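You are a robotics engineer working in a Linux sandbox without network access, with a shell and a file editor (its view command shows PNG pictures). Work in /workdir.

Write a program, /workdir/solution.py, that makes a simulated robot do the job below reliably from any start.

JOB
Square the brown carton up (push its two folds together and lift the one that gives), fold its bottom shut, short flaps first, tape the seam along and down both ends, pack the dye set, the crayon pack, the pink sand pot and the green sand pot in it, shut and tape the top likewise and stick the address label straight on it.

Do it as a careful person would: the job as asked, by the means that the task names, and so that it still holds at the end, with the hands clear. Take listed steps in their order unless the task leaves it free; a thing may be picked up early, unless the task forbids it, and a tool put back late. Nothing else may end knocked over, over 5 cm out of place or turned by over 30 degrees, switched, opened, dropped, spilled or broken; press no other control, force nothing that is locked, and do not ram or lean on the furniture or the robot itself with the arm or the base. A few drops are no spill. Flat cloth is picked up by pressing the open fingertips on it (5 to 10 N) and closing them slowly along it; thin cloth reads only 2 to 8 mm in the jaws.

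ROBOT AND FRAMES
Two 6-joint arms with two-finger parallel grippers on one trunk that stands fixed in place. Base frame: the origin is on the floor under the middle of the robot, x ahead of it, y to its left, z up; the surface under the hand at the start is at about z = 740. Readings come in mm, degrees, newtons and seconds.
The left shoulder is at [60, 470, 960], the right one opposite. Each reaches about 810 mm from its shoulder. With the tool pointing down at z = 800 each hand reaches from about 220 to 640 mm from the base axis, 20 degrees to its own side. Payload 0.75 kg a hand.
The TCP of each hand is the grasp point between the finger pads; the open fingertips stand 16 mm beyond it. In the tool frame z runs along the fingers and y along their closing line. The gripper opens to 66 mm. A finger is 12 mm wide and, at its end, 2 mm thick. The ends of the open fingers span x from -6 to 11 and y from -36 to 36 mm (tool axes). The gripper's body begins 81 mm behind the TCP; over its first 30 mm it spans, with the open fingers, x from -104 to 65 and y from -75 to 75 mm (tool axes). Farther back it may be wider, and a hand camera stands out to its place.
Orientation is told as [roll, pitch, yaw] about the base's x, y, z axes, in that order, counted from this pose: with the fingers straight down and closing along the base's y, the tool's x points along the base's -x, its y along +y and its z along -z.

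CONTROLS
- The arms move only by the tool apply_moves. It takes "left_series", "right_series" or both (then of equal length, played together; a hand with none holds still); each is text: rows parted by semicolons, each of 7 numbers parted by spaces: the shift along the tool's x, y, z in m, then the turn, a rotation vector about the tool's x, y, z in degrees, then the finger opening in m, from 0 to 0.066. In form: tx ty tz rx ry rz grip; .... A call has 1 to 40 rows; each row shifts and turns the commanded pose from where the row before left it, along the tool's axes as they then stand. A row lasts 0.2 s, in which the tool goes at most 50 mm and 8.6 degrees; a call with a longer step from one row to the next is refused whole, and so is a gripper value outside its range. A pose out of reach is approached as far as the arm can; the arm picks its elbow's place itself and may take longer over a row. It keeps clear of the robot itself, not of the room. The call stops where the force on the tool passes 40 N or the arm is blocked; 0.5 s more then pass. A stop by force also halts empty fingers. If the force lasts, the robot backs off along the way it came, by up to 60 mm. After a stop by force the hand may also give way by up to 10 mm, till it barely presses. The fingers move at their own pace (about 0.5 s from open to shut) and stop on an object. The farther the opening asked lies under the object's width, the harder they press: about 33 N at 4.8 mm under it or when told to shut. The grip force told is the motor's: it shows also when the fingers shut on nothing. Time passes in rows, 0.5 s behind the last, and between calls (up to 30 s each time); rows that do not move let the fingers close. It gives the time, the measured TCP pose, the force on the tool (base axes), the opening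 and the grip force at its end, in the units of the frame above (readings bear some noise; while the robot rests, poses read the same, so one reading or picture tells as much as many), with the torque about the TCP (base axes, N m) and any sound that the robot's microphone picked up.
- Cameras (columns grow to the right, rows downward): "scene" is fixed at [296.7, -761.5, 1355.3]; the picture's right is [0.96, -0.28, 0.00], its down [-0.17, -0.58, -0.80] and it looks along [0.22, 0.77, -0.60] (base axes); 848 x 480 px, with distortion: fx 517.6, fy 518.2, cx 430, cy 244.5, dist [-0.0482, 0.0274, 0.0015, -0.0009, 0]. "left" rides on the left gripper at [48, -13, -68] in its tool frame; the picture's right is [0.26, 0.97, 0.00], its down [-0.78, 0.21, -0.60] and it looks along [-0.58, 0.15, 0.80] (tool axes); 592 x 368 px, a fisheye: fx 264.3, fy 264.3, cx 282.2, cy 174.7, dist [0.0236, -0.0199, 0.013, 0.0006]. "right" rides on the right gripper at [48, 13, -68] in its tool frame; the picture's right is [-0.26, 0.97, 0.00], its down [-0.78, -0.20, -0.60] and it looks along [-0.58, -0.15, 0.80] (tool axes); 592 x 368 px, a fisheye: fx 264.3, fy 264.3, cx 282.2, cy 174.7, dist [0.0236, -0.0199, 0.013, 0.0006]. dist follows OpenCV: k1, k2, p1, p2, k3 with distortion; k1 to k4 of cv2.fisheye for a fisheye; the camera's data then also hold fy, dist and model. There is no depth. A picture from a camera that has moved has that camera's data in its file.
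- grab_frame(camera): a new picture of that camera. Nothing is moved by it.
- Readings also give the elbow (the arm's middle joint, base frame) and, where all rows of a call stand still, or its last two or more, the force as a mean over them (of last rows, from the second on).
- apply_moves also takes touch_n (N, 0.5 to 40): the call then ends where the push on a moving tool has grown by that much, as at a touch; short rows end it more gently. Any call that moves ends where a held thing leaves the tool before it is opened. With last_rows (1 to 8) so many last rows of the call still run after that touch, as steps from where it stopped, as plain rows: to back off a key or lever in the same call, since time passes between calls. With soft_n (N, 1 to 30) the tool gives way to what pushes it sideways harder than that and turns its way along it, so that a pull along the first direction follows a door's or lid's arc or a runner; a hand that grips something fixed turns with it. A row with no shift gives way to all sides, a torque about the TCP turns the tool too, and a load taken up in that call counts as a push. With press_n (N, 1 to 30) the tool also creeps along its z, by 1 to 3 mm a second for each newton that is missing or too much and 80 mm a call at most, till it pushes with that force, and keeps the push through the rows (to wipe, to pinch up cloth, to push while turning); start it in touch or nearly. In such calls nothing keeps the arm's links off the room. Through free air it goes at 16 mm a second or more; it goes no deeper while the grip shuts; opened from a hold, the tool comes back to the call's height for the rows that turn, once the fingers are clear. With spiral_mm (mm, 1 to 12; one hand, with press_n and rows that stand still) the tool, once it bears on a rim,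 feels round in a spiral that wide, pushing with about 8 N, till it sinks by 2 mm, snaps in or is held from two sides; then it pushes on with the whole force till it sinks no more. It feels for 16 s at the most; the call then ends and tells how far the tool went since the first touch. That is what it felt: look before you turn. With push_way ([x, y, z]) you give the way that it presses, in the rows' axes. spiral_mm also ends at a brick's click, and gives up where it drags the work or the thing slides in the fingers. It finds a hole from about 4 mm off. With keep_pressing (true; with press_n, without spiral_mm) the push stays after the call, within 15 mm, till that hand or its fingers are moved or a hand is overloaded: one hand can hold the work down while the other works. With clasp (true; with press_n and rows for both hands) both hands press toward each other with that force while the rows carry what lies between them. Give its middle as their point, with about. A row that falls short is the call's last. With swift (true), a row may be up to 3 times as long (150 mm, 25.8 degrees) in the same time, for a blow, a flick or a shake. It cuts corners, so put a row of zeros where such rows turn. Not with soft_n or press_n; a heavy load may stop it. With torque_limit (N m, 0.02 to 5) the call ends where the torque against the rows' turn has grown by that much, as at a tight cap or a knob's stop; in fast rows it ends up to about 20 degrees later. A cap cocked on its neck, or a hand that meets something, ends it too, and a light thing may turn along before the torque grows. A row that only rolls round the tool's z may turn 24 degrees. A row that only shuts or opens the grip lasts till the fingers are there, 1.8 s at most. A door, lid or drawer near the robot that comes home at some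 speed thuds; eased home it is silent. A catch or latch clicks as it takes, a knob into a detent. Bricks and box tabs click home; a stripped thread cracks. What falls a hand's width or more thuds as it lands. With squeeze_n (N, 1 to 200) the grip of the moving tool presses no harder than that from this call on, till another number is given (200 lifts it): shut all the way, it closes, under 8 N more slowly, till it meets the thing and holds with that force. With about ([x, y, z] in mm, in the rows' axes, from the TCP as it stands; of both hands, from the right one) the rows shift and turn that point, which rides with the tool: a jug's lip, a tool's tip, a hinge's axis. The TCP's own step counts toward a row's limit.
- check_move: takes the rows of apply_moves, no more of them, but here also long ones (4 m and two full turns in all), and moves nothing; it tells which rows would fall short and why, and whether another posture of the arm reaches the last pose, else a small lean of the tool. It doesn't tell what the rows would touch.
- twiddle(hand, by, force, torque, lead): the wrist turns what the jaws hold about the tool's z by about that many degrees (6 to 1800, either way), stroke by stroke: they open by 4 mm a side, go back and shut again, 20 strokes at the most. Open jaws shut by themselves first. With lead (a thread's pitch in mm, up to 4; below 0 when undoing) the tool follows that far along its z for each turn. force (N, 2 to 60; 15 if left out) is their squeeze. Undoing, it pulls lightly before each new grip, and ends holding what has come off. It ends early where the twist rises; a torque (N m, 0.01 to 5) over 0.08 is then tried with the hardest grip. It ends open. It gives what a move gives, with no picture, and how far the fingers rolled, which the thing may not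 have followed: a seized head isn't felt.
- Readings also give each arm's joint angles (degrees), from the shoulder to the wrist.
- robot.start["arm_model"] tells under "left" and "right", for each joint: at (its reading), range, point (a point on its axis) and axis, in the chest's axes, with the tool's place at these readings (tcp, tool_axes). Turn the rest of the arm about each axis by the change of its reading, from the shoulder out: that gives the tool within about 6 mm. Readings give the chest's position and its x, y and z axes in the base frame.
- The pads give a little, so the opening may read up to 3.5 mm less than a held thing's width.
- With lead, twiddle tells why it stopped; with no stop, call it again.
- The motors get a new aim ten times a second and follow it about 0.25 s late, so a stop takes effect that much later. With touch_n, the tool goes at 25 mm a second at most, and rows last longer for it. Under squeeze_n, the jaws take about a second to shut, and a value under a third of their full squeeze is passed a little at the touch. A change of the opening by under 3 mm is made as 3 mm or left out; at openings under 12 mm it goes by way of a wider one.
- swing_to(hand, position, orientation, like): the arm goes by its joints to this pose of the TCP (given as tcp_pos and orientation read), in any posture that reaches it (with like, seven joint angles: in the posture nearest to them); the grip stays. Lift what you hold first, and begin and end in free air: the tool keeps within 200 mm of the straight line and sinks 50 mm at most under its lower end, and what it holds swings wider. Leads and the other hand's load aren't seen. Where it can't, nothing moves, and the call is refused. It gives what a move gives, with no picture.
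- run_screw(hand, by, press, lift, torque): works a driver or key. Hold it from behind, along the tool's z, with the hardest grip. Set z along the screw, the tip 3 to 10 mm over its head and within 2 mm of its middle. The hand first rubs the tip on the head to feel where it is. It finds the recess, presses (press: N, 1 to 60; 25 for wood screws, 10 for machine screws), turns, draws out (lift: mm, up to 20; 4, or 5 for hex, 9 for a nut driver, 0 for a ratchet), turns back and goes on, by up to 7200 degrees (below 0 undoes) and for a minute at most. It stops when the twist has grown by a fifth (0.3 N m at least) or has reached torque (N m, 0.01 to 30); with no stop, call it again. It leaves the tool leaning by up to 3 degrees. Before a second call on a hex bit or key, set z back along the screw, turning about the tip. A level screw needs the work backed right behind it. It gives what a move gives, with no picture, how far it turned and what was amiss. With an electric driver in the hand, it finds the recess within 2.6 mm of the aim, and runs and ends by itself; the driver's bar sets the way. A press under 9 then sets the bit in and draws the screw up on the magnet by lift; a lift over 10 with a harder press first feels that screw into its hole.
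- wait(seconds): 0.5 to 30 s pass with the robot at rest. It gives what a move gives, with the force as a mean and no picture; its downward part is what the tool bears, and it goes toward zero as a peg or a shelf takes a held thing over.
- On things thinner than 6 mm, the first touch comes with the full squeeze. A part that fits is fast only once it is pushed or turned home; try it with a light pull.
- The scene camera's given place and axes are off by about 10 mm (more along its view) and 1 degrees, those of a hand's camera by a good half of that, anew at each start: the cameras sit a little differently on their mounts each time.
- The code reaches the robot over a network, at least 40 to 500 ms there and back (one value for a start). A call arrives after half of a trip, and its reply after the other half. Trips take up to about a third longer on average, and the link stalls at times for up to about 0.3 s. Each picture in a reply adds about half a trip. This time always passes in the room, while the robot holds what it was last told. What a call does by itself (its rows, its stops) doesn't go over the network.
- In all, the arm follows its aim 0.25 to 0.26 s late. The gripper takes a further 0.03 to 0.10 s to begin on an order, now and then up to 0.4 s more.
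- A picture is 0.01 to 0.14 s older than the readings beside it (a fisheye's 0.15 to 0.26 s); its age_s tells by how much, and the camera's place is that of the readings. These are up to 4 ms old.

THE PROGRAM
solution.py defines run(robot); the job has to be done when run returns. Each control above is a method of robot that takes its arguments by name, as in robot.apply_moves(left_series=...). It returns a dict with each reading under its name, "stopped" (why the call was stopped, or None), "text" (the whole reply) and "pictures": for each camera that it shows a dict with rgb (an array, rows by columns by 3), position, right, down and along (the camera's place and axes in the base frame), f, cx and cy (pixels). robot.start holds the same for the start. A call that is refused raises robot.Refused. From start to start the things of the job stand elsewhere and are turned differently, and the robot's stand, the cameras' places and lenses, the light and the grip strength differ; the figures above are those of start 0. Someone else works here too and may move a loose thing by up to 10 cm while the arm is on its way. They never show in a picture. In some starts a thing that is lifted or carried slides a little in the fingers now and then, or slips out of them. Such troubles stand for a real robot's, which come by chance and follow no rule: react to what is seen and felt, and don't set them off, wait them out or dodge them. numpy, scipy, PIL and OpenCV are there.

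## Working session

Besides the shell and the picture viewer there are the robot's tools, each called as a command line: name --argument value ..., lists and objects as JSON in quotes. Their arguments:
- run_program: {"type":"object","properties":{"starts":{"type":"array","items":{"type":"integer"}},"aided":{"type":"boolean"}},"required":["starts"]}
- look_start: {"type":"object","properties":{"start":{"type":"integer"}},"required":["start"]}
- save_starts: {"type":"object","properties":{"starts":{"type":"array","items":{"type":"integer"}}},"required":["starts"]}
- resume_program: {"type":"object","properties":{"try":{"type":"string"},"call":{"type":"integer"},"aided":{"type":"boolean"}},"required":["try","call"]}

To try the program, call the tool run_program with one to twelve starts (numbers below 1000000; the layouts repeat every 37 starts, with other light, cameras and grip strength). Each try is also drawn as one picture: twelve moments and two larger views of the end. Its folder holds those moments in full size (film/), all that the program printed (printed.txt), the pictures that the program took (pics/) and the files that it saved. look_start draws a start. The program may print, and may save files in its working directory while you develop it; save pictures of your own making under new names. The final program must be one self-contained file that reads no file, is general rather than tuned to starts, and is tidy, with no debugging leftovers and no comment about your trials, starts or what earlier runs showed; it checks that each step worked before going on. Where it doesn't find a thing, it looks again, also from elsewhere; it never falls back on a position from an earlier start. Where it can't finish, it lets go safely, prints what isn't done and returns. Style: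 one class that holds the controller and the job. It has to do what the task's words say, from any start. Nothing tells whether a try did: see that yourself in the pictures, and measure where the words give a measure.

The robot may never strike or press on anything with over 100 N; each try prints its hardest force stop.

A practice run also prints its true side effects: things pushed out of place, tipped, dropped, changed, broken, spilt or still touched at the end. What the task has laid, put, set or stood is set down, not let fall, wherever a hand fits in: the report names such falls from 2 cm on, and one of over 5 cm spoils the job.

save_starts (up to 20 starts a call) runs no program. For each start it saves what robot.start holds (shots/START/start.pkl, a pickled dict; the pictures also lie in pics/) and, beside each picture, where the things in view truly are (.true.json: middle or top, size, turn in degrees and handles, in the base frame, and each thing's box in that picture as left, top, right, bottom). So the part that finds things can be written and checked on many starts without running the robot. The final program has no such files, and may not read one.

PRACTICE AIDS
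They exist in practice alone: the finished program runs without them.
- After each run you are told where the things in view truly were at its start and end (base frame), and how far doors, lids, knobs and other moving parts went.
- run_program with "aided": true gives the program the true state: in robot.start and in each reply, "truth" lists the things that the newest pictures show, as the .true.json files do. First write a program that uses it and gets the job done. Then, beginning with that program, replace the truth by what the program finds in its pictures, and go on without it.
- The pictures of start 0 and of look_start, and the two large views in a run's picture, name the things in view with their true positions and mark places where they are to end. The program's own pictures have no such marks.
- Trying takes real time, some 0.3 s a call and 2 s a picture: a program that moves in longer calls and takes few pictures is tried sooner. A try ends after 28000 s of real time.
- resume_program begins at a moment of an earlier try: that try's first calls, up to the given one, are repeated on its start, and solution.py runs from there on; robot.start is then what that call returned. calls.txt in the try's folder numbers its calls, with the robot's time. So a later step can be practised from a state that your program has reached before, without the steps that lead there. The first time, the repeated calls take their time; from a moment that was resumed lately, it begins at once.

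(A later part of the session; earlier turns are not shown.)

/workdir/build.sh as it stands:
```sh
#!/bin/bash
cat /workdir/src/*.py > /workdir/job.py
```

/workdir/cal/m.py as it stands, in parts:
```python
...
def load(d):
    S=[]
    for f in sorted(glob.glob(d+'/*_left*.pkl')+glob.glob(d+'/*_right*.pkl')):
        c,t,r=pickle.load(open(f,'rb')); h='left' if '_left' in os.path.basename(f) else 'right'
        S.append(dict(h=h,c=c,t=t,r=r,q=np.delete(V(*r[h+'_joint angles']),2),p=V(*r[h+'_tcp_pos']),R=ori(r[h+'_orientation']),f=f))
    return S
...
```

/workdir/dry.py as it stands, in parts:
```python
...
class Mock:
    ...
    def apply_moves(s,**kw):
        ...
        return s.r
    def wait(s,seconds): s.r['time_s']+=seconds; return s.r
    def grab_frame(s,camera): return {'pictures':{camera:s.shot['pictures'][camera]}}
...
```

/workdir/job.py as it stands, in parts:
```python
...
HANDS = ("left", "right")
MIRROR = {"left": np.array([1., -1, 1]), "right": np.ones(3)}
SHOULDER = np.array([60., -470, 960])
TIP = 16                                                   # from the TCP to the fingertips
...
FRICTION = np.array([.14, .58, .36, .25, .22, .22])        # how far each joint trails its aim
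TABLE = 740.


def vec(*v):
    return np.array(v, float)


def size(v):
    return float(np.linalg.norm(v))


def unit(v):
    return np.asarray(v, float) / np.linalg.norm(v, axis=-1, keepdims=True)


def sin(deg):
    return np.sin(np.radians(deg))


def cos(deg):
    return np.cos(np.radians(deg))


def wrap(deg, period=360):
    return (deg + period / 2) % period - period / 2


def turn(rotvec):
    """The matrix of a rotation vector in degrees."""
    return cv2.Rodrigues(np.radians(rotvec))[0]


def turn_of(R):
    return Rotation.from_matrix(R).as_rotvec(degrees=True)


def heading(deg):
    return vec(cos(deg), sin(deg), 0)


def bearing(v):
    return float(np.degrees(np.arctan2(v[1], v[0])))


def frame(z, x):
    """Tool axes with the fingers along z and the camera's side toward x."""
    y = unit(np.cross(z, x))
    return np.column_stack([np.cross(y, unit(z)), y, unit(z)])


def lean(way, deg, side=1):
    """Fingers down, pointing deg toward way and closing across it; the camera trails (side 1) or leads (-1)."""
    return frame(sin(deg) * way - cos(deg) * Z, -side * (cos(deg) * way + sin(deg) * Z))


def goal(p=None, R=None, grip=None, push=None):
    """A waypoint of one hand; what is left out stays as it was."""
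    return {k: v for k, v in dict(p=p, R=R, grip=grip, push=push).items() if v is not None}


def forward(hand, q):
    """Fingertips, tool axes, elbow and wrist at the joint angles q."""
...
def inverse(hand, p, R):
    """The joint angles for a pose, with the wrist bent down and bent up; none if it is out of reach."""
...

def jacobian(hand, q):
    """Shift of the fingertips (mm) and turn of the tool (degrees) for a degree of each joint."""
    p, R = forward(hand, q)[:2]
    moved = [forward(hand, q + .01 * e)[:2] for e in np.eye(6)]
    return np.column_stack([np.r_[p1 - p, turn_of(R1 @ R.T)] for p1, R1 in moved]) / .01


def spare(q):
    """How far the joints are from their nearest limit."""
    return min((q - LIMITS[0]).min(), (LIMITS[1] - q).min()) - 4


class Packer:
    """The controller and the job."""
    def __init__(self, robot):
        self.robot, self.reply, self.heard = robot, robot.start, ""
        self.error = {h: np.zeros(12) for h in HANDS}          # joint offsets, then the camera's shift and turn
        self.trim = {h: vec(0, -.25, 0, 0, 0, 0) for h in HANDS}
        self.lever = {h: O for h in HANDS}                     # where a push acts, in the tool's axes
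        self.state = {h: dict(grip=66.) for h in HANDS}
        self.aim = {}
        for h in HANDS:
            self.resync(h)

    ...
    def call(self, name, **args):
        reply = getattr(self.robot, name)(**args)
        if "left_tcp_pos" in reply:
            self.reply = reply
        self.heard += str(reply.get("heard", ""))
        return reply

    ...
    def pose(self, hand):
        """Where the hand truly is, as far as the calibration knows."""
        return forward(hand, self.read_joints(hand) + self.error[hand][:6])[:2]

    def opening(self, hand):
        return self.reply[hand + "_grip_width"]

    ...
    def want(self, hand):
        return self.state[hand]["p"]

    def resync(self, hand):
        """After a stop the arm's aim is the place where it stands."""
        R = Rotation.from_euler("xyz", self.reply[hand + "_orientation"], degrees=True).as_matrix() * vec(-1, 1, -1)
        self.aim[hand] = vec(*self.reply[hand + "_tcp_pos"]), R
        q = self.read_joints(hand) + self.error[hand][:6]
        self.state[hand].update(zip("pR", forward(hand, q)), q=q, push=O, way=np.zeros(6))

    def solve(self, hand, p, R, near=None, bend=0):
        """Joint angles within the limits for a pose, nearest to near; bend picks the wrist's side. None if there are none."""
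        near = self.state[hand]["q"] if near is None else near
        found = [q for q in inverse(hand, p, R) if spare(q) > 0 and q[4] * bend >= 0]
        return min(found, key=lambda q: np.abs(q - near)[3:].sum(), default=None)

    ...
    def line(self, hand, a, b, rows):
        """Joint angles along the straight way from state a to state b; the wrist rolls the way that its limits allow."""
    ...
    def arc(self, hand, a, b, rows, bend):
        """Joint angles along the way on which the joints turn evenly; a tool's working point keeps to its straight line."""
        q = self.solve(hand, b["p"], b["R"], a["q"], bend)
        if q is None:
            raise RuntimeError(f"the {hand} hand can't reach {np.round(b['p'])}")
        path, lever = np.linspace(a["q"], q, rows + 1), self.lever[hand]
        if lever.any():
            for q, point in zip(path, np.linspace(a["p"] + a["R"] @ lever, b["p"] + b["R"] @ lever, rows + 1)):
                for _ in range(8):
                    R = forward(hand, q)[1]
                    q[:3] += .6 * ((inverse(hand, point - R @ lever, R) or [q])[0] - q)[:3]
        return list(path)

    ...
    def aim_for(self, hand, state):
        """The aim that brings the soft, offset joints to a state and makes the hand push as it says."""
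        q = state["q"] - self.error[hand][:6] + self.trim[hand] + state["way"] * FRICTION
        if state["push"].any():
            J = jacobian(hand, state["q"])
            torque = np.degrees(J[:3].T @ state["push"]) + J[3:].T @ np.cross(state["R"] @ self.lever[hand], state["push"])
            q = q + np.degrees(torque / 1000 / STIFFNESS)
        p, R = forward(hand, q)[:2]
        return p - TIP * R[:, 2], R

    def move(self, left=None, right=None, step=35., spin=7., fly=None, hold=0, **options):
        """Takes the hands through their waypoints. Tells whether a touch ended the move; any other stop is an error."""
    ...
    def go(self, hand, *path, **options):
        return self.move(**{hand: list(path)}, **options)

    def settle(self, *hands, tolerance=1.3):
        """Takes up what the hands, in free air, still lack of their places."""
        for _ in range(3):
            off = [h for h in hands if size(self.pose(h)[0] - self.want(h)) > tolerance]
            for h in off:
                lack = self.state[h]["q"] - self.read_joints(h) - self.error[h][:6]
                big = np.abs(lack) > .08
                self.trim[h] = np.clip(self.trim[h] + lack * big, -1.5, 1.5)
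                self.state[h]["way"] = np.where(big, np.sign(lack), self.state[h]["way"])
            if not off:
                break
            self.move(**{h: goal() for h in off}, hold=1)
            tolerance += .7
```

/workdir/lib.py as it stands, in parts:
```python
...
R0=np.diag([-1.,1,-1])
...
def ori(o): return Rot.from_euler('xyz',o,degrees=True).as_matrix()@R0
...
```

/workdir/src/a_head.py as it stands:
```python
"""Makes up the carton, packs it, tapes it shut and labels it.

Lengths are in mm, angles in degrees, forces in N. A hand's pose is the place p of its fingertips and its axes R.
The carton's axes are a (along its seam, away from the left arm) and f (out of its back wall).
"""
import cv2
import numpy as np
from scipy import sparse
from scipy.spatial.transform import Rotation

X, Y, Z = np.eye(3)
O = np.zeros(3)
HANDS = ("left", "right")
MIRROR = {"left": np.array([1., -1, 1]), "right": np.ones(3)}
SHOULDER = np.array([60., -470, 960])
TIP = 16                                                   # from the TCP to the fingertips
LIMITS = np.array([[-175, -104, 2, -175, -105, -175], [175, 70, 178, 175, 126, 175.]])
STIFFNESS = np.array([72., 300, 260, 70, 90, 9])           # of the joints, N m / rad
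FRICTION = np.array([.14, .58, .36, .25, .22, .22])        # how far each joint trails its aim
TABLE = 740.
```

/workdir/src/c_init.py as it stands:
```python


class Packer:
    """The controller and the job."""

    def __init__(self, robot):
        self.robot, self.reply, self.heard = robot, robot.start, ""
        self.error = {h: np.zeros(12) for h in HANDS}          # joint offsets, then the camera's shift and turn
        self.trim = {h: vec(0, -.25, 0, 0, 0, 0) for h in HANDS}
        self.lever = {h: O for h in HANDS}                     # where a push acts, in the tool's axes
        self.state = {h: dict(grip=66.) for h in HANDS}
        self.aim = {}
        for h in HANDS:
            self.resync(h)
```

```bash
cd /workdir
python3 - <<'E'
import re
p='/workdir/src/d_arm.py'; s=open(p).read()
s=s.replace('''        """Joint angles along the way on which the joints turn evenly; a tool's working point keeps to its straight line."""''','''        """Joint angles along a way on which the wrist's joints turn evenly and the working point goes straight."""''')
s=s.replace('''        if lever.any():
            for q, point in zip(path, np.linspace(a["p"] + a["R"] @ lever, b["p"] + b["R"] @ lever, rows + 1)):
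                for _ in range(8):
                    R = forward(hand, q)[1]
                    q[:3] += .6 * ((inverse(hand, point - R @ lever, R) or [q])[0] - q)[:3]
''','''        for q, point in zip(path[1:-1], np.linspace(a["p"] + a["R"] @ lever, b["p"] + b["R"] @ lever, rows + 1)[1:]):
            for _ in range(6):
                p, R = forward(hand, q)[:2]
                J = jacobian(hand, q, lever)[:3, :3]
                q[:3] += np.linalg.solve(J.T @ J + np.eye(3), J.T @ (point - p - R @ lever))
                q[2] = max(q[2], min(a["q"][2], path[-1][2], BENT))
''')
s=s.replace('''            J = jacobian(hand, state["q"])
            torque = np.degrees(J[:3].T @ state["push"]) + J[3:].T @ np.cross(state["R"] @ self.lever[hand], state["push"])
''','''            torque = np.degrees(jacobian(hand, state["q"], self.lever[hand])[:3].T @ state["push"])
''')
i=s.index('    def settle(')
s=s[:i]+'''    def settle(self, *hands, tolerance=1.5):
        """Takes up what the hands, in free air, still lack of their places."""
        weight = vec(1, 1, 1, 3, 3, 3)
        for _ in range(3):
            off = [h for h in hands if size(self.pose(h)[0] - self.want(h)) > tolerance]
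            if not off:
                break
            for h in off:
                (p, R), state = self.pose(h), self.state[h]
                J = jacobian(h, state["q"]) * weight[:, None]
                lack = np.linalg.solve(J.T @ J + np.eye(6), J.T @ (np.r_[state["p"] - p, turn_of(state["R"] @ R.T)] * weight))
                big = np.abs(lack) > .08
                self.trim[h] = np.clip(self.trim[h] + lack * big, -1.5, 1.5)
                state["way"] = np.where(big, np.sign(lack), state["way"])
            self.move(**{h: goal() for h in off}, hold=1)
            tolerance += .7

    def reaches(self, hand, p, R, bend=0):
        """Whether the hand gets to a pose with its elbow still bent and its wrist off the robot's deck."""
        q = self.solve(hand, p, R, bend=bend)
        if q is None or q[2] < BENT:
            return False
        wrist = forward(hand, q)[3]
        return gap(p + BODY @ R.T, [DECK]) > 18 and (wrist[0] > 215 or wrist[2] > 885)

    def fly(self, left=None, right=None, over=None, bend=1, **options):
        """Takes hands far through free air: up to the height over, across, and down to their goals."""
        goals = {h: g for h, g in zip(HANDS, (left, right)) if g is not None}
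        path = {h: [g] for h, g in goals.items()}
        if over:
            for h, g in goals.items():
                self.trim[h] = SAG
                path[h] = [self.raised(h, self.state[h], over), self.raised(h, g, over), g]
            self.move(**{h: goal(p[0]["p"], p[0]["R"]) for h, p in path.items()}, fly=0)
            path = {h: p[1:] for h, p in path.items()}
        self.move(**path, fly=bend, **options)

    def raised(self, hand, pose, height):
        """A pose lifted to a height, and drawn toward the shoulder as far as the arm needs."""
        p = vec(*pose["p"][:2], max(pose["p"][2], height))
        wrist = p - (200 + TIP) * pose["R"][:, 2] - MIRROR[hand] * SHOULDER
        excess = size(wrist[:2]) - np.sqrt(597 ** 2 - wrist[2] ** 2)
        if excess > 0 and p[2] > pose["p"][2]:
            p[:2] -= unit(wrist[:2]) * excess
        return {**pose, "p": p}
'''
open(p,'w').write(s)

p='/workdir/src/b_geom.py'; s=open(p).read()
s=s.replace('''def jacobian(hand, q):
    """Shift of the fingertips (mm) and turn of the tool (degrees) for a degree of each joint."""
    p, R = forward(hand, q)[:2]
    moved = [forward(hand, q + .01 * e)[:2] for e in np.eye(6)]
    return np.column_stack([np.r_[p1 - p, turn_of(R1 @ R.T)] for p1, R1 in moved]) / .01
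''','''def jacobian(hand, q, lever=O):
    """Shift (mm) of a point that rides with the hand, and turn of the tool (degrees), for a degree of each joint."""
    m = MIRROR[hand]
    p, R, elbow, wrist = forward(hand, q)
    fore = turn(q[0] * Z) @ turn((q[1] + q[2]) * Y)
    axes = vec(Z, fore[:, 1], fore[:, 1], fore[:, 2], fore @ turn(q[3] * Z) @ Y, m * R[:, 2]) * m * m[1]
    arms = p + R @ lever - vec(m * SHOULDER, m * SHOULDER, elbow, wrist, wrist, wrist)
    return np.vstack([np.radians(np.cross(axes, arms)).T, axes.T])
''')
s+='''

def block(p, yaw, dims, **more):
    """A cuboid with the middle of its underside at p."""
    return dict(p=p, yaw=yaw, dims=vec(*dims), **more)


def corners(b, count=2):
    """Points of a block: its corners, or a finer grid."""
    grid = np.stack(np.meshgrid(*[np.linspace(-.5, .5, count)] * 2, (0, 1)), -1).reshape(-1, 3)
    return b["p"] + grid * b["dims"] @ turn(b["yaw"] * Z).T


def gap(points, blocks):
    """How near the points come to the blocks."""
    nearest = np.inf
    for b in blocks:
        out = np.abs((points - b["p"]) @ turn(b["yaw"] * Z) - b["dims"] * Z / 2) - b["dims"] / 2
        nearest = min(nearest, np.linalg.norm(np.maximum(out, 0), axis=1).min())
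    return nearest


def fingers(opening):
    """Points on the outside of the fingers, in the tool's axes."""
    return vec(*[(x, side * (opening / 2 + 2 + .38 * h), -h) for h in (0, 15, 30, 50, 75)
                 for x in (-6 - .29 * h, 11 + .23 * h) for side in (-1, 1)])


BODY = np.vstack([corners(block(vec(-8, 0, -125), 0, (55, 154, 30)), 4),       # the fingers' rail
                  corners(block(vec(45, 0, -115), 0, (40, 52, 25))),           # the hand's camera
                  corners(block(vec(-74, 0, -165), 0, (77, 60, 53)), 3)])      # the bracket opposite
DECK = block(vec(-125, 0, 0), 0, (600, 1400, 830))
'''
open(p,'w').write(s)
p='/workdir/src/a_head.py'; s=open(p).read()
s=s.replace('''TABLE = 740.
''','''SAG = np.array([0, -.25, 0, 0, 0, 0])                      # what the arm's own weight takes of its aim
BENT = 30                                                  # the elbow's angle near full stretch

TABLE = 740.
LONG, WIDE = 113.5, 78.5                                   # from the carton's middle to the outside of its walls
FLAP = 74
RIM = {"bottom": 913.75, "top": 846.}                      # height of the side that is being shut, once it is shut
GOODS = {"pink sand pot": (50, 50, 38), "green sand pot": (50, 50, 38), "dye set": (100, 50, 32), "crayon pack": (92, 52, 22)}
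''')
open(p,'w').write(s)
p='/workdir/src/c_init.py'; s=open(p).read()
s=s.replace("self.trim = {h: vec(0, -.25, 0, 0, 0, 0) for h in HANDS}","self.trim = {h: SAG for h in HANDS}")
s=s.replace("        self.aim = {}\n","        self.aim, self.things = {}, {}\n")
open(p,'w').write(s)
E
cat > src/g_carton.py <<'E'

    # ------------------------------------------------------------------ the carton

    def set_carton(self, middle, yaw):
        self.middle, self.yaw = vec(*middle[:2], 0), yaw
        self.a, self.f = heading(yaw), heading(yaw + 90)

    def spot(self, u, v, z):
        return self.middle + u * self.a + v * self.f + z * Z

    def square_up(self):
        """Pushes the two folds together, lifts the right one and holds the walls upright till their creases have set."""
        a, near, far = self.a, self.spot(-110, 0, TABLE), self.spot(260, 0, TABLE)
        self.fly(goal(near - 24 * a + 55 * Z, lean(a, 30), 66), goal(far + 24 * a + 55 * Z, lean(-a, 42), 66), over=880)
        self.settle(*HANDS)
        self.move([goal(near - 22 * a + 4 * Z), goal(near - 7 * a + 3 * Z, push=-3 * Z)],
                  [goal(far + 22 * a + 5 * Z), goal(far + 2 * a + 4 * Z, push=-3 * Z)], step=8)
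        self.move([goal(push=-15 * Z), goal(push=14 * a - 15 * Z)], [goal(), goal(push=-22 * a)])

        def fold(angle, **more):
            return goal(far + 150 * ((cos(angle) - 1) * a + sin(angle) * Z) + 2 * a, **more)

        self.go("right", fold(12), step=4)
        self.move(goal(push=4 * a - 10 * Z), [fold(20, push=-12 * a), fold(30, push=-6 * a)], step=8)
        self.move(goal(push=-2 * Z), [fold(38, push=-3 * a - Z), fold(45)], step=10)
        self.go("left", goal(near - 7 * a + 18 * Z, lean(a, 52), push=O), spin=4)
        self.go("right", *[fold(t) for t in np.linspace(53, 95, 6)], step=12)
        self.call("wait", seconds=10)
        self.go("right", *[fold(t, push=O) for t in np.linspace(87, 30, 6)], goal(fold(30)["p"] + 30 * a), step=15)
        self.move([goal(near - 20 * a + 40 * Z), goal(near - 50 * a + 200 * Z, lean(a, 30))],
                  [goal(), goal(fold(30)["p"] + 50 * a + 150 * Z)])

    def stand_up(self, middle, yaw):
        """Takes the open carton by its back bottom flap and stands it, bottom up, with its back wall where that will stay."""
        a, f, height = self.a, self.f, 5 + 150 * sin(self.slant)
        edge = self.spot(150 * cos(self.slant) - 50, -124, TABLE + height)

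        def pitched(deg, swing=0):
            return turn(swing * Z) @ frame(cos(deg) * f - sin(deg) * Z, a)

        self.fly(right=goal(edge + 7 * f + 80 * Z, pitched(35), 66), over=edge[2] + 110)
        self.go("right", goal(edge + 7 * f + 14 * Z), goal(edge + 28 * f), step=14)
        start = edge + 34 * f + 26 * Z
        self.go("right", goal(start, grip=0), step=8, hold=2)
        self.check(1 < self.opening("right") < 8, "the flap of the open carton isn't in the fingers")
        swing = yaw - self.yaw
        self.set_carton(middle, yaw)
        end, path = self.spot(-50, WIDE - 2, 0), []
        for t in np.linspace(.13, 1, 6):
            tip = 90 * t ** .7
            p = start + (end - start) * t
            p[2] = TABLE + 222 * sin(tip) + (start[2] - TABLE) * cos(tip) + 4
            path.append(goal(p, pitched(35 + 55 * t, swing * t)))
        self.go("right", *path, goal(end + 960 * Z), step=15, spin=4)
        self.go("right", goal(grip=40), hold=1)
        self.go("right", goal(end + 1020 * Z, lean(-self.a, 25) @ turn(0 * Z)), fly=1)

    def pinch(self, hand, u, v, rim, tilt):
        """Holds a standing long flap, leaning to the hand's own side."""
        R = lean(self.a if hand == "left" else -self.a, tilt)
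        p = self.spot(u, v * (WIDE - 2), rim + 45)
        self.fly(**{hand: goal(p + 60 * Z, R, 56)}, over=rim + 105)
        self.go(hand, goal(p), step=20)
        self.go(hand, goal(grip=0), hold=1)
        self.check(1 < self.opening(hand) < 8, "a long flap isn't in the fingers")

    def unpinch(self, hand):
        self.go(hand, goal(grip=40, push=O), hold=1)
        self.go(hand, goal(self.want(hand) + 55 * Z))

    def fold_short(self, hand, rim, start=0.):
        """Folds the short flap on the hand's side well past level and holds it there till its crease has set."""
        out = -self.a if hand == "left" else self.a
        hinge = self.spot(0, 28, rim - 6) + 110 * out
        R = frame(sin(10) * self.f - sin(10) * out - Z, -self.f)

        def on_flap(angle, along=48, off=6):
            return hinge + along * (cos(angle) * Z - sin(angle) * out) + off * (sin(angle) * Z + cos(angle) * out)

        self.fly(**{hand: goal(on_flap(0, 105, 35 + start), R, 0)}, over=rim + 105)
        self.go(hand, goal(on_flap(0, 56, 30 + start)), step=20)
        return on_flap, out
E
bash build.sh; python3 - <<'E'
import sys; sys.path.insert(0,'/workdir')
from job import *
for h in HANDS:
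    q=vec(20,10,70,30,50,-40); L=vec(10,20,30); p,R=forward(h,q)[:2]
    J=np.column_stack([np.r_[(m:=forward(h,q+.001*e))[0]+m[1]@L-p-R@L,turn_of(m[1]@R.T)] for e in np.eye(6)])/.001
    print(np.abs(J-jacobian(h,q,L)).max())
E
```

```text
8.530071964152341e-05
8.24995318797761e-05
```

```bash
cd /workdir && python3 - <<'E'
p='/workdir/src/g_carton.py'; s=open(p).read()
s=s[:s.index('    def fold_short(')]
s=s.replace("goal(end + 1020 * Z, lean(-self.a, 25) @ turn(0 * Z)), fly=1)","goal(end + 1020 * Z), fly=1)")
s+='''    def fold_short(self, hand, rim, shift=0.):
        """Folds the short flap on the hand's side well past level and holds it there till its crease has set.

        With shift, the other hand first carries the slanting walls that far against the fingers, which squares them.
        """
        out = -self.a if hand == "left" else self.a
        self.set_carton(self.middle + shift * out, self.yaw)
        hinge = self.spot(0, 28, rim - 6) + 110 * out
        R = frame(sin(10) * self.f - sin(10) * out - Z, -self.f)

        def on_flap(angle, along=48, off=6):
            return goal(hinge + along * (cos(angle) * Z - sin(angle) * out) + off * (sin(angle) * Z + cos(angle) * out))

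        off = 32 + (60 / np.tan(np.radians(self.slant)) - shift if shift else 0)
        self.fly(**{hand: goal(on_flap(0, 105, off)["p"], R, 0)}, over=rim + 105)
        self.go(hand, on_flap(0, 58, off), step=20)
        if shift:
            self.move(on_flap(0, 58, 8), goal(self.want("right") + shift * out), step=8)
        self.go(hand, on_flap(0, 58, 8), on_flap(25, 56), on_flap(55, 52), on_flap(85), on_flap(115), on_flap(142), step=8)
        self.call("wait", seconds=8)
        self.check(self.pose(hand)[0][2] < rim - 22, "a short flap doesn't fold")
        self.go(hand, on_flap(100), on_flap(80, 50, 40), on_flap(40, 125), step=20)

    def fold_long(self, rim):
        """Folds both long flaps, each against the other hand's hold, and leaves the left hand pressing across the seam."""
        a, f = self.a, self.f
        sweep = ((0, 54, 3), (22, 50, 5), (38, 36, 3), (45, 18, 1), (46, 3, 0))
        self.pinch("right", -45, -1, rim, 36)
        self.go("right", goal(push=2 * f - 6 * Z))
        self.unpinch("left")
        back = self.spot(-80, 77, rim - 2)
        self.go("left", goal(back + 35 * f + 105 * Z, lean(a, 48), 0), goal(back + 32 * f + 55 * Z), step=20)
        self.go("left", *[goal(back - d * f + z * Z, push=-n * f - (5 - n) * Z) for d, z, n in sweep], step=8)
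        self.go("left", goal(back - 40 * f + 2 * Z, lean(a, 22)), goal(push=-18 * Z))
        self.check(self.pose("left")[0][2] < rim + 14, "the back flap doesn't fold")
        self.unpinch("right")
        front = self.spot(-45, -77, rim - 2)
        self.go("right", goal(front - 35 * f + 98 * Z, grip=0), goal(front - 30 * f + 55 * Z), step=20)
        self.move([goal(push=-18 * Z - .6 * n * f) for _, _, n in sweep],
                  [goal(front + d * f + z * Z, push=n * f - (5 - n) * Z) for d, z, n in sweep], step=8)
        self.go("right", goal(push=-10 * Z))
        self.call("wait", seconds=6)
        self.check(self.pose("right")[0][2] < rim + 14, "the front flap doesn't fold")
        self.go("right", goal(self.want("right") + 60 * Z, push=O), goal(self.spot(60, -150, rim + 150)))
        self.go("left", goal(self.want("left") + 65 * Z, push=O), step=15)
        self.hold_shut(rim)

    def hold_shut(self, rim):
        """Presses both long flaps down with the left hand's open fingers, one on each side of the seam."""
        p = self.spot(-80, 0, rim)
        self.fly(goal(p + 68 * Z, lean(self.a, 24), 66), over=rim + 60)
        self.settle("left")
        self.go("left", goal(p + 2 * Z, push=-8 * Z), goal(push=-16 * Z), step=10)
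        self.check(abs(self.pose("left")[0][2] - rim) < 12, "the long flaps aren't down")

    def shut(self, side, shift=0.):
        """Folds one side of the carton shut, short flaps first."""
        rim = RIM[side]
        self.pinch("right", 55, 1, rim, 38)
        self.fold_short("left", rim, shift)
        self.pinch("left", -70, 1, rim, 45)
        self.unpinch("right")
        self.fold_short("right", rim)
        self.fold_long(rim)
'''
open(p,'w').write(s)
E
cat > src/j_job.py <<'E'

    def check(self, good, trouble):
        if not good:
            raise RuntimeError(trouble)

    def wake(self):
        """Gives each arm a known aim."""
        for h in HANDS:
            p, R = self.aim[h]
            p = vec(*p[:2], 1060)
            angles = Rotation.from_matrix(R * vec(-1, 1, -1)).as_euler("xyz", degrees=True)
            self.call("swing_to", hand=h, position=p.tolist(), orientation=angles.tolist(), like=self.reply[h + "_joint angles"])
            self.resync(h)
            self.aim[h] = p, R
E
cat > dev.py <<'E'
"""dev wrapper round job.Packer: logging, truth, states"""
import sys,os,pickle,time,traceback,subprocess
sys.path.insert(0,'/workdir')
from job import *
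import job
np.set_printoptions(precision=1,suppress=True,linewidth=200)
DRY=bool(os.environ.get('DRY'))
CAL9={'left':vec(1.11,.45,-.46,-2.86,-1.78,.58,2.4,3.07,-.39,.43,-.1,-.06),'right':vec(.39,.48,-.6,-1.98,-.66,2.39,9.97,1.57,-7.78,.44,-.07,.1)}
def cloud(h,st):
    p,R,e,w=forward(h,st['q']); P=np.vstack([fingers(st['grip']),BODY])@R.T+p
    return P,np.vstack([np.linspace(p-130*R[:,2],w,4),np.linspace(w,e,10)])
class D(Packer):
    verbose=1
    def __init__(s,robot,state=None):
        if not DRY: sys.stdout=open('log.txt','w',buffering=1)
        s.n=0; s.T={}; s.last=''
        Packer.__init__(s,robot); s.note(robot.start)
        if state: s.__dict__.update(pickle.load(open(f'/workdir/st/{state}.pkl','rb'))); s.__dict__.pop('verbose',0)
    def note(s,r):
        for t in r.get('truth',[]):
            n=t['name']
            if n=='sand pot':
                old=[k for k in s.T if k.startswith('sand pot')]; near=sorted((size(vec(*s.T[k]['centre'])-t['centre']),k) for k in old)
                n=near[0][1] if near and (near[0][0]<30 or len(old)>1) else 'sand pot %d'%len(old)
            s.T[n]=t
    def where(s):
        return next((f'{x.name}:{x.lineno}' for x in traceback.extract_stack()[::-1] if x.name not in('where','call','move','go','fly','plan','check','settle','show','raised','wrapper')),'')
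    def plan(s,paths,*a,**k):
        S=Packer.plan(s,paths,*a,**k)
        if DRY:
            w=set(); n=len(next(iter(S.values())))
            for i in range(n):
                C={h:cloud(h,S[h][i] if h in S else s.state[h]) for h in HANDS}; d=lambda A,B:np.linalg.norm(A[:,None]-B[None],axis=2).min()
                g=min(d(C['left'][0],C['right'][0])-8,d(C['left'][0],C['right'][1])-40,d(C['left'][1],C['right'][0])-40,d(C['left'][1],C['right'][1])-75)
                if g<15: w.add('HANDS NEAR %d'%(g//10*10))
                for h in S:
                    q=S[h][i]['q']; wr=forward(h,q)[3]
                    if q[2]<BENT-6: w.add(h+' STRETCHED')
                    if spare(q)<2: w.add(h+' LIMIT')
                    if abs(q[4])<10 and not (len(a)>2 and a[2] is not None): w.add(h+' SINGULAR')
                    if gap(C[h][0],[DECK])<15 or (wr[0]<212 and wr[2]<880): w.add(h+' DECK')
                    if C[h][0][20:,2].min()<745: w.add(h+' TABLE')
            if w or os.environ.get('Q'): print('  ',s.where(),n,*sorted(w),*[np.round(S[h][-1]['q']).astype(int) for h in S])
        return S
    def check(s,good,trouble):
        if not DRY: Packer.check(s,good,trouble)
    def call(s,name,**kw):
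        r=Packer.call(s,name,**kw); s.n+=1; s.note(r)
        if DRY: return r
        if name=='grab_frame':
            pickle.dump((r['pictures'][kw['camera']],r.get('truth'),{k:v for k,v in s.reply.items() if k not in('pictures','truth')},{k:v for k,v in s.__dict__.items() if k in('error','things','state','middle','yaw','slant','lever','grey')},s.where()),open(f"{s.n:03d}_{kw['camera']}.pkl",'wb'))
        if name in('apply_moves','wait'):
            if s.verbose or r['stopped']:
                print(f"[{s.n}|{s.reply['time_s']:.0f}] {s.where()}",*[s.show(h) for h in HANDS if h+'_series' in kw],(r['stopped'] or '')[:70],end=''); c=s.cartons(); print('' if c==s.last else ' | '+c); s.last=c
            x={k:r[k] for k in r if not k.startswith(('left','right','chest','stopped in')) and k not in('stopped','text','time_s','truth','pictures','stops so far')}
            if x and name!='wait': print('     ',str(x)[:160])
        return r
    def show(s,h):
        p,R=s.pose(h); i=lambda v:','.join('%.0f'%x for x in v); return f"{h[0]} {i(p)} e {i(p-s.want(h))} g{s.opening(h):.0f}"
    def cartons(s):
        o=[f"{''.join(w[0] for w in k.split()[2:])}{t['now']:.0f}" for k,t in s.T.items() if k.startswith('brown carton ') and 'now' in t and abs(t['now'])>3.5 and k[13:] not in('back wall','right wall')]
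        t=s.T.get('brown carton')
        if not t or 'brown carton back wall' not in s.T: return ''
        return '%.0f,%.0f,%.0f y%.0f t%.0f '%(*(vec(*t['centre'])+s.T['brown carton back wall']['centre'])/2,t['yaw'],t['tilt'])+' '.join(sorted(o))
    def save(s,name):
        if DRY: return
        pickle.dump({k:v for k,v in s.__dict__.items() if k not in('robot','views')},open(f'/workdir/st/{name}.pkl','wb')); print('SAVED',name,'call',s.n,os.getcwd())
    def pic(s,cam): return s.call('grab_frame',camera=cam)['pictures'][cam]
    def tlying(s):
        if DRY and hasattr(s,'a'): s.slant=45; return
        t=s.T['brown carton']; s.set_carton(t['centre'],t['yaw']); s.slant=s.T.get('brown carton left wall',{}).get('now',0)
    def tstanding(s):
        if DRY: return
        t=s.T['brown carton']; b=vec(*s.T['brown carton back wall']['centre']); yaw=s.yaw+wrap(t['yaw']-s.yaw,180); s.slant=s.T['brown carton left wall']['now']
        s.set_carton(b-76.75*heading(yaw+90) if s.slant<80 else (b+t['centre'])/2,yaw)
    def gunpose(s,Rtg):
        from scipy.optimize import least_squares
        t=s.T['red tape gun']; G=vec(*t['centre']); hd=vec(*t['handles'][0])-G; R0=s.pose('right')[1]@Rtg
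        def f(x):
            R=turn(x)@R0; return np.r_[R@vec(-93.4,-17,0)-hd,np.degrees(np.arccos(np.clip(R[2,2],-1,1)))-t['tilt'],np.hypot(*R[:2,0])*wrap(bearing(R[:,0])-t['yaw'])]
        return G,turn(least_squares(f,np.zeros(3)+.01).x)@R0
E
python3 - <<'E'
p='/workdir/dry.py'; s=open(p).read()
s=s.replace("    def wait(s,seconds)","""    def swing_to(s,hand,position,orientation,like):
        s.P[hand]=(vec(*position),ori(orientation)); return s.apply_moves(**{hand+'_series':'0 0 0 0 0 0 0'})
    def wait(s,seconds)""")
open(p,'w').write(s)
E
cat > solution.py <<'E'
import sys; sys.path.insert(0,'/workdir')
from dev import *
def run(robot):
    s=D(robot); s.error=CAL9; s.wake(); s.tlying()
    M=vec(float(os.environ.get('MX',375)),-30,0); yaw=-75
    s.square_up(); s.tlying(); s.save('open')
    s.stand_up(M+60*heading(yaw),yaw); s.tstanding(); s.save('standing')
    s.shut('bottom',60); s.pic('scene'); s.save('shut')
E
Q=1 python3 dry.py 9 | cut -c1-130; MX=430 python3 dry.py 9
```

```text
   square_up:377 1 [41  4 85 -3 90 40] [ 56  39  31  -2 110  58]
   square_up:377 26 [ 37  40  84  37  44 -80] [  -4   26  120   58   52 -135]
   square_up:378 1 [ 37  40  84  37  44 -80] [  -4   26  120   58   52 -135]
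   square_up:378 1 [ 37  40  84  37  44 -80] [  -4   26  120   58   52 -135]
   square_up:378 1 [ 37  40  84  37  44 -80] [  -4   26  120   58   52 -135]
   square_up:379 10 [ 39  48  81  39  40 -83] [   0   35  118   66   47 -142]
   square_up:381 8 [ 39  48  81  39  40 -83] [   0   35  118   66   47 -142]
   square_up:386 7 [   1   30  119   63   49 -137]
   square_up:387 7 [ 39  48  81  39  40 -83] [   3   23  119   59   51 -128]
   square_up:388 5 [ 39  48  81  39  40 -83] [   7   19  118   57   52 -120]
   square_up:389 6 [  32   48   90   80   44 -124]
   square_up:390 12 [ 24  19 106  54  47 -99]
   square_up:392 14 [  -2   23  119   57   53 -130]
   square_up:393 6 [ 34  26  80  29  62 -70] [  -5    5  111   45   73 -109]
   stand_up:404 1 [  -5    5  111   45   73 -109]
   stand_up:404 17 [ 78  15 112 -65  63  28]
   stand_up:405 7 [ 74  26 114 -74  56  41]
   stand_up:407 4 [ 74  22 113 -72  57  36]Traceback (most recent call last):
  File "/workdir/dry.py", line 38, in <module>
    runpy.run_path('/workdir/solution.py')['run'](m)
    ~~~~~~~~~~~~~~~~~~~~~~~~~~~~~~~~~~~~~~~~~~~~~^^^
  File "/workdir/solution.py", line 7, in run
    s.stand_up(M+60*heading(yaw),yaw); s.tstanding(); s.save('standing')
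    ~~~~~~~~~~^^^^^^^^^^^^^^^^^^^^^^^
  File "/workdir/job.py", line 417, in stand_up
    self.go("right", *path, goal(end + 960 * Z), step=15, spin=4)
    ~~~~~~~^^^^^^^^^^^^^^^^^^^^^^^^^^^^^^^^^^^^^^^^^^^^^^^^^^^^^^
  File "/workdir/job.py", line 317, in go
    return self.move(**{hand: list(path)}, **options)
           ~~~~~~~~~^^^^^^^^^^^^^^^^^^^^^^^^^^^^^^^^^
  File "/workdir/job.py", line 286, in move
    states = self.plan({h: p for h, p in zip(HANDS, (left, right)) if p is not None}, step, spin, fly)
  File "/workdir/dev.py", line 29, in plan
    S=Packer.plan(s,paths,*a,**k)
  File "/workdir/job.py", line 261, in plan
    qs = route(h, 8)
  File "/workdir/job.py", line 257, in route
    return self.line(h, *ends[h], n) if fly is None else self.arc(h, *ends[h], n, fly)
           ~~~~~~~~~^^^^^^^^^^^^^^^^
  File "/workdir/job.py", line 233, in line
    raise RuntimeError(f"the {hand} hand can't reach {np.round(b['p'])}")
RuntimeError: the right hand can't reach [451. -20. 966.]
Traceback (most recent call last):
  File "/workdir/dry.py", line 38, in <module>
    runpy.run_path('/workdir/solution.py')['run'](m)
    ~~~~~~~~~~~~~~~~~~~~~~~~~~~~~~~~~~~~~~~~~~~~~^^^
  File "/workdir/solution.py", line 7, in run
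    s.stand_up(M+60*heading(yaw),yaw); s.tstanding(); s.save('standing')
    ~~~~~~~~~~^^^^^^^^^^^^^^^^^^^^^^^
  File "/workdir/job.py", line 417, in stand_up
    self.go("right", *path, goal(end + 960 * Z), step=15, spin=4)
    ~~~~~~~^^^^^^^^^^^^^^^^^^^^^^^^^^^^^^^^^^^^^^^^^^^^^^^^^^^^^^
  File "/workdir/job.py", line 317, in go
    return self.move(**{hand: list(path)}, **options)
           ~~~~~~~~~^^^^^^^^^^^^^^^^^^^^^^^^^^^^^^^^^
  File "/workdir/job.py", line 286, in move
    states = self.plan({h: p for h, p in zip(HANDS, (left, right)) if p is not None}, step, spin, fly)
  File "/workdir/dev.py", line 29, in plan
    S=Packer.plan(s,paths,*a,**k)
  File "/workdir/job.py", line 261, in plan
    qs = route(h, 8)
  File "/workdir/job.py", line 257, in route
    return self.line(h, *ends[h], n) if fly is None else self.arc(h, *ends[h], n, fly)
           ~~~~~~~~~^^^^^^^^^^^^^^^^
  File "/workdir/job.py", line 233, in line
    raise RuntimeError(f"the {hand} hand can't reach {np.round(b['p'])}")
RuntimeError: the right hand can't reach [478. -36. 989.]
```

```bash
cd /workdir && python3 - <<'E'
p='/workdir/src/g_carton.py'; s=open(p).read()
s=s.replace("frame(cos(deg) * f - sin(deg) * Z, a)","frame(cos(deg) * f - sin(deg) * Z, a) @ turn(-26 * Y)")
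s=s.replace("off = 32 + (60 / np.tan(np.radians(self.slant)) - shift if shift else 0)","off = max(32, 32 + 60 * cos(self.slant) / sin(self.slant) - shift)")
s=s.replace("goal(end + 1020 * Z), fly=1)","goal(self.spot(10, WIDE - 2, 1018), lean(-self.a, 38)))")
open(p,'w').write(s)
E
sed -i 's/M+60\*heading/M+120*heading/; s/s.shut(.bottom.,60)/s.shut("bottom",120)/' solution.py
sed -i 's/^runpy.run_path(.*$/try: runpy.run_path("\/workdir\/solution.py")["run"](m)\nexcept RuntimeError as e:\n    import traceback; print("FAIL",e,[f"{x.name}:{x.lineno}" for x in traceback.extract_tb(e.__traceback__)][1:5])/' dry.py
Q=1 python3 dry.py 9 | cut -c1-130 | tail -n +15| awk '!seen[$1]++' ; MX=430 python3 dry.py 9
```

```text
   stand_up:404 1 [  -5    5  111   45   73 -109]
   stand_up:405 7 [  67   18  134 -122   40   79]
   stand_up:407 4 [  66   13  133 -117   37   72]
   stand_up:417 33 [ 35  36  56  25  79 -73]
   stand_up:418 1 [ 35  36  56  25  79 -73]
   stand_up:419 3 [ 24  30  61  38  84 -83]
   pinch:425 1 [ 24  30  60  38  84 -83]
   pinch:426 3 [ 19  30  72  39  78 -94]
   pinch:427 1 [ 19  30  72  39  78 -94]
   fold_short:448 3 [ 34  23  68  26  74 -63]
   fold_short:449 3 [52 13 89 -6 65 69]
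   fold_short:451 15 [53 17 83 -6 67 70] [ 32  35  63  38  73 -81]
   fold_short:452 20 [55 30 81 -7 57 74]
   fold_short:455 9 HANDS NEAR 0 HANDS NEAR 10 [56 36 44 -6 87 72]
   unpinch:431 1 [ 32  35  63  38  73 -81]
   unpinch:432 2 [ 32  34  54  36  81 -75]
   fold_long:462 2 [ 52  17  91  36  53 -70]
   fold_long:465 5 [ 34  19  94  50  40 -73]
   fold_long:466 16 [ 43  16 110  65  26 -86]
   fold_long:467 10 HANDS NEAR -10 HANDS NEAR 0 HANDS NEAR 10 [ 47  23  86  13  52 -34]
   fold_long:471 5 [ 55  12  97  35  51 -68]
   fold_long:472 15 HANDS NEAR -10 HANDS NEAR 0 HANDS NEAR 10 [ 47  23  86  13  52 -34] [ 49  27  85  38  53 -75]
   fold_long:474 1 HANDS NEAR 0 [ 49  27  85  38  53 -75]
   fold_long:477 8 HANDS NEAR 0 [ 45  -9 104  33  68 -68]
   fold_long:478 5 [ 47  20  78  11  63 -31]
   hold_shut:484 1 [ 47  20  78  11  63 -31]
   hold_shut:485 1 [ 51  16  85  11  58 -28]
   hold_shut:486 9 [ 51  19  93  13  47 -31]
FAIL the right hand can't reach [522. -78. 966.] ['run:7', 'stand_up:417', 'go:317', 'move:286']dry ok, time 178.20000000000002
dry ok, time 54.8
```

```bash
cd /workdir && python3 - <<'E'
p='/workdir/src/g_carton.py'; s=open(p).read()
s=s.replace('self.pinch("right", -45, -1, rim, 36)','self.pinch("right", -25, -1, rim, 38)').replace("self.spot(-45, -77, rim - 2)","self.spot(-25, -77, rim - 2)")
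s=s.replace('lean(a, 22)), goal(push=-18','lean(a, 24)), goal(push=-18').replace('self.pinch("right", 55, 1, rim, 38)','self.pinch("right", 62, 1, rim, 38)').replace("on_flap(100), on_flap(80, 50, 40), on_flap(40, 125)","on_flap(100), on_flap(60, 50, 15), on_flap(20, 110)")
open(p,'w').write(s)
E
sed -i 's/yaw=-75/yaw=-75-(M[0]-375)*.25/' solution.py
python3 dry.py 9; MX=430 python3 dry.py 9
```

```text
   fold_long:472 15 HANDS NEAR 0 HANDS NEAR 10 [ 47  22  88  15  49 -36] [ 46  25  90  42  52 -81]
   fold_long:474 1 HANDS NEAR 0 [ 46  25  90  42  52 -81]
   fold_long:477 7 HANDS NEAR 0 [ 44 -10 106  36  67 -70]
   fold_long:472 15 HANDS NEAR 0 HANDS NEAR 10 [ 39  37  64  20  65 -56] [ 44  29  83  38  47 -68]
   fold_long:474 1 HANDS NEAR 0 [ 44  29  83  38  47 -68]
   fold_long:477 7 HANDS NEAR 0 [ 47  -5 101  30  59 -54]dry ok, time 177.6
dry ok, time 176.0
```

run_program --starts '[9]' --aided true

```text
start 9: the program crashed; ended at 55 s after 20 calls; force stops 0; side effects: none; picture: runs/060_start9/film.png
truly, at the start (base frame, mm): brown carton middle [437.0, -64.0, 742.0], turned -93.0 degrees; dye set middle [321.0, 134.0, 756.0], turned 102.0 degrees; brown carton inside top [395.0, -62.0, 818.0], turned -93.0 degrees; crayon pack middle [460.0, 193.0, 751.0], turned 107.0 degrees; sand pot middle [335.0, 304.0, 759.0], turned -78.0 degrees; sand pot middle [422.0, 339.0, 759.0], turned -13.0 degrees; address label middle [611.0, 151.0, 815.0], turned -103.0 degrees; brown carton left bottom flap middle [356.0, -25.0, 748.0], turned to 0.0 degrees (shut 90.0, open 0.0); brown carton front bottom flap middle [351.0, -60.0, 742.0], turned to 0.0 degrees (shut 90.0, open 0.0); brown carton left wall middle [439.0, -29.0, 748.0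], turned to 2.0 degrees (shut 90.0, open 0.0); brown carton back bottom flap middle [343.0, -209.0, 751.0], turned to 0.0 degrees (shut 90.0, open 0.0); brown carton left top flap middle [521.0, -33.0, 748.0], turned to 0.0 degrees (shut 90.0, open 0.0); brown carton back wall middle [429.0, -214.0, 751.0], turned to 178.0 degrees (shut 90.0, open 0.0); brown carton front top flap middle [523.0, -69.0, 742.0], turned to 0.0 degrees (shut 90.0, open 0.0); brown carton right bottom flap middle [345.0, -245.0, 744.0], turned to -0.0 degrees (shut 90.0, open 0.0); brown carton right wall middle [427.0, -249.0, 744.0], turned to 2.0 degrees (shut 90.0, open 0.0)
truly, at the end (base frame, mm): brown carton middle [442.0, -31.0, 742.0], turned -91.0 degrees; dye set middle [321.0, 134.0, 756.0], turned 102.0 degrees; brown carton inside top [400.0, -30.0, 819.0], turned -91.0 degrees; crayon pack middle [460.0, 193.0, 751.0], turned 107.0 degrees; sand pot middle [335.0, 304.0, 759.0], turned -78.0 degrees; sand pot middle [422.0, 339.0, 759.0], turned -13.0 degrees; address label middle [611.0, 151.0, 815.0], turned -103.0 degrees; brown carton back bottom flap middle [354.0, -179.0, 752.0], turned to 0.0 degrees (shut 90.0, open 0.0); brown carton right bottom flap middle [357.0, -215.0, 745.0], turned to -0.1 degrees (shut 90.0, open 0.0); brown carton front bottom flap middle [356.0, -30.0, 742.0], turned to -0.0 degrees (shut 90.0, open 0.0); brown carton back wall middle [440.0, -181.0, 752.0], turned to 177.4 degrees (shut 90.0, open 0.0); brown carton left bottom flap middle [360.0, 6.0, 749.0], turned to 0.0 degrees (shut 90.0, open 0.0); brown carton right wall middle [439.0, -216.0, 745.0], turned to 2.6 degrees (shut 90.0, open 0.0); brown carton left wall middle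 [443.0, 4.0, 749.0], turned to 2.6 degrees (shut 90.0, open 0.0); brown carton back top flap middle [526.0, -182.0, 752.0], turned to 0.0 degrees (shut 90.0, open 0.0); brown carton right top flap middle [522.0, -217.0, 745.0], turned to -0.1 degrees (shut 90.0, open 0.0)
truly, parts that move: brown carton left bottom flap turns from 90 (shut) to 0 (open) degrees: 0 at the start, 0 to 0 on the way, 0 at the end; brown carton front bottom flap turns from 90 (shut) to 0 (open) degrees: 0 at the start, 0 to 0 on the way, -0 at the end; brown carton left wall turns from 90 (shut) to 0 (open) degrees: 2 at the start, 2 to 27.8 on the way, 2.6 at the end; brown carton back bottom flap turns from 90 (shut) to 0 (open) degrees: 0 at the start, 0 to 0 on the way, 0 at the end; brown carton left top flap turns from 90 (shut) to 0 (open) degrees: 0 at the start, 0 to 0 on the way, -0 at the end; brown carton back wall turns from 90 (shut) to 0 (open) degrees: 178 at the start, 152.2 to 178 on the way, 177.4 at the end; brown carton front top flap turns from 90 (shut) to 0 (open) degrees: 0 at the start, 0 to 0.7 on the way, 0.4 at the end; brown carton right bottom flap turns from 90 (shut) to 0 (open) degrees: -0 at the start, -0.1 to -0 on the way, -0.1 at the end
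Traceback (most recent call last):
  File "solution.py", line 7, in run
    s.stand_up(M+120*heading(yaw),yaw); s.tstanding(); s.save('standing')
    ~~~~~~~~~~^^^^^^^^^^^^^^^^^^^^^^^^
  File "/workdir/job.py", line 405, in stand_up
    self.go("right", goal(edge + 7 * f + 14 * Z), goal(edge + 28 * f), step=14)
    ~~~~~~~^^^^^^^^^^^^^^^^^^^^^^^^^^^^^^^^^^^^^^^^^^^^^^^^^^^^^^^^^^^^^^^^^^^^
  File "/workdir/job.py", line 317, in go
    return self.move(**{hand: list(path)}, **options)
           ~~~~~~~~~^^^^^^^^^^^^^^^^^^^^^^^^^^^^^^^^^
  File "/workdir/job.py", line 312, in move
    raise RuntimeError(f"an arm was stopped: {reply['stopped'] or short[0]}")
RuntimeError: an arm was stopped: right hand out of reach, approached as far as the arm can
```

```bash
cd /workdir && bash lg | cut -c1-170
```

```text
[3|3] square_up:377 l 355,228,1031 e -1,0,-2 g66 r 355,-46,1031 e 0,-0,-4 g66  | 433,-139,746 y-93 t0 
[4|9] square_up:377 l 440,74,784 e -4,4,-11 g66 r 420,-347,789 e -2,0,-6 g66 
[5|11] square_up:378 l 445,69,791 e 1,-1,-4 g66 r 420,-348,792 e -2,0,-3 g66 
[6|12] square_up:378 l 442,71,793 e -2,1,-2 g66 r 423,-349,796 e 0,-1,1 g66 
[7|13] square_up:378 l 443,69,795 e -1,-0,0 g66 
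[8|16] square_up:379 l 443,54,744 e -0,1,1 g66 r 426,-332,746 e 3,-7,2 g66 
[9|18] square_up:381 l 445,55,743 e 2,2,0 g66 r 424,-321,746 e 1,4,2 g66  | 434,-132,746 y-93 t0 
[10|20] square_up:386 r 423,-317,776 e -0,5,5 g66  | 434,-130,762 y-92 t0 lw14
[11|23] square_up:387 l 448,57,743 e 5,4,0 g66 r 424,-306,817 e -0,-0,2 g66  | 436,-124,782 y-92 t3 lw22
[12|24] square_up:388 l 452,61,743 e 9,8,0 g66 r 430,-289,848 e 4,-7,2 g66  | 442,-114,798 y-92 t6 lw28
[13|26] square_up:389 l 448,53,763 e 5,-0,5 g66  | 439,-99,798 y-92 t10 lw16
[14|30] square_up:390 r 427,-160,891 e -5,3,1 g66  | 441,-106,747 y-91 t0 
[15|40] square_up:391 
[16|44] square_up:392 r 424,-338,818 e 1,-2,3 g66 
[17|46] square_up:393 l 444,97,942 e -1,1,2 g66 r 419,-359,966 e -2,-3,1 g66 
SAVED open call 17 /workdir/runs/060_start9
[18|47] stand_up:404 r 420,-359,967 e -2,-3,2 g66 
[19|53] stand_up:404 r 323,-131,825 e -1,-2,-6 g66 
[20|55] stand_up:405 r 326,-131,772 e -18,-1,21 g66 
      {'the right wrist leant on something, up to 8 N': ''}
```

```bash
cd /workdir && python3 - <<'E'
p='/workdir/src/g_carton.py'; s=open(p).read()
i=s.index("        self.settle(*HANDS)\n"); j=s.index('        self.call("wait", seconds=10)')
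s=s[:i]+'''        self.move([goal(near - 22 * a + 4 * Z), goal(near - a + 3 * Z, push=-3 * Z)],
                  [goal(far + 22 * a + 5 * Z), goal(far + a + 4 * Z, push=-3 * Z)], step=8)
        self.move([goal(push=-15 * Z), goal(push=18 * a - 15 * Z)], [goal(), goal(push=-22 * a)])

        def fold(angle, **more):
            return goal(far + 150 * ((cos(angle) - 1) * a + sin(angle) * Z) - 2 * a - 2 * Z, **more)

        self.go("right", fold(12), step=4)
        self.move([goal(push=12 * a - 10 * Z), goal(push=8 * a - 8 * Z)], [fold(20, push=-13 * a), fold(30, push=-8 * a)], step=8)
        self.move(goal(push=6 * a - 3 * Z), [fold(40, push=-6 * a - 2 * Z), fold(50, push=-5 * a - 2 * Z)], step=10)
        self.go("left", goal(near + 2 * a + 14 * Z, lean(a, 52), push=4 * a), spin=4)
        self.move(goal(near - 6 * a + 14 * Z), [fold(t) for t in np.linspace(58, 95, 5)], step=12)
'''+s[j:]
open(p,'w').write(s)
E
cat > solution.py <<'E'
import sys; sys.path.insert(0,'/workdir')
from dev import *
def job(robot):
    s=D(robot); s.error=CAL9; s.wake(); s.tlying()
    M=vec(float(os.environ.get('MX',375)),-30,0); yaw=-75-(M[0]-375)*.25
    s.square_up(); s.tlying(); s.save('open'); s.check(s.slant>30,'not open')
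    s.stand_up(M+120*heading(yaw),yaw); s.tstanding(); s.save('standing')
    s.shut("bottom",120); s.pic('scene'); s.save('shut')
def run(robot): guard(job,robot)
E
cat >> dev.py <<'E'
def guard(f,robot):
    if DRY: return f(robot)
    try: f(robot)
    except Exception as e:
        print('FAIL',repr(e),[f"{x.name}:{x.lineno}" for x in traceback.extract_tb(e.__traceback__)][1:6]); robot.grab_frame(camera='scene')
E
python3 dry.py 9
```

```text
   fold_long:471 15 HANDS NEAR 0 HANDS NEAR 10 [ 47  22  88  15  49 -36] [ 46  25  90  42  52 -81]
   fold_long:473 1 HANDS NEAR 0 [ 46  25  90  42  52 -81]
   fold_long:476 7 HANDS NEAR 0 [ 44 -10 106  36  67 -70]dry ok, time 174.6
```

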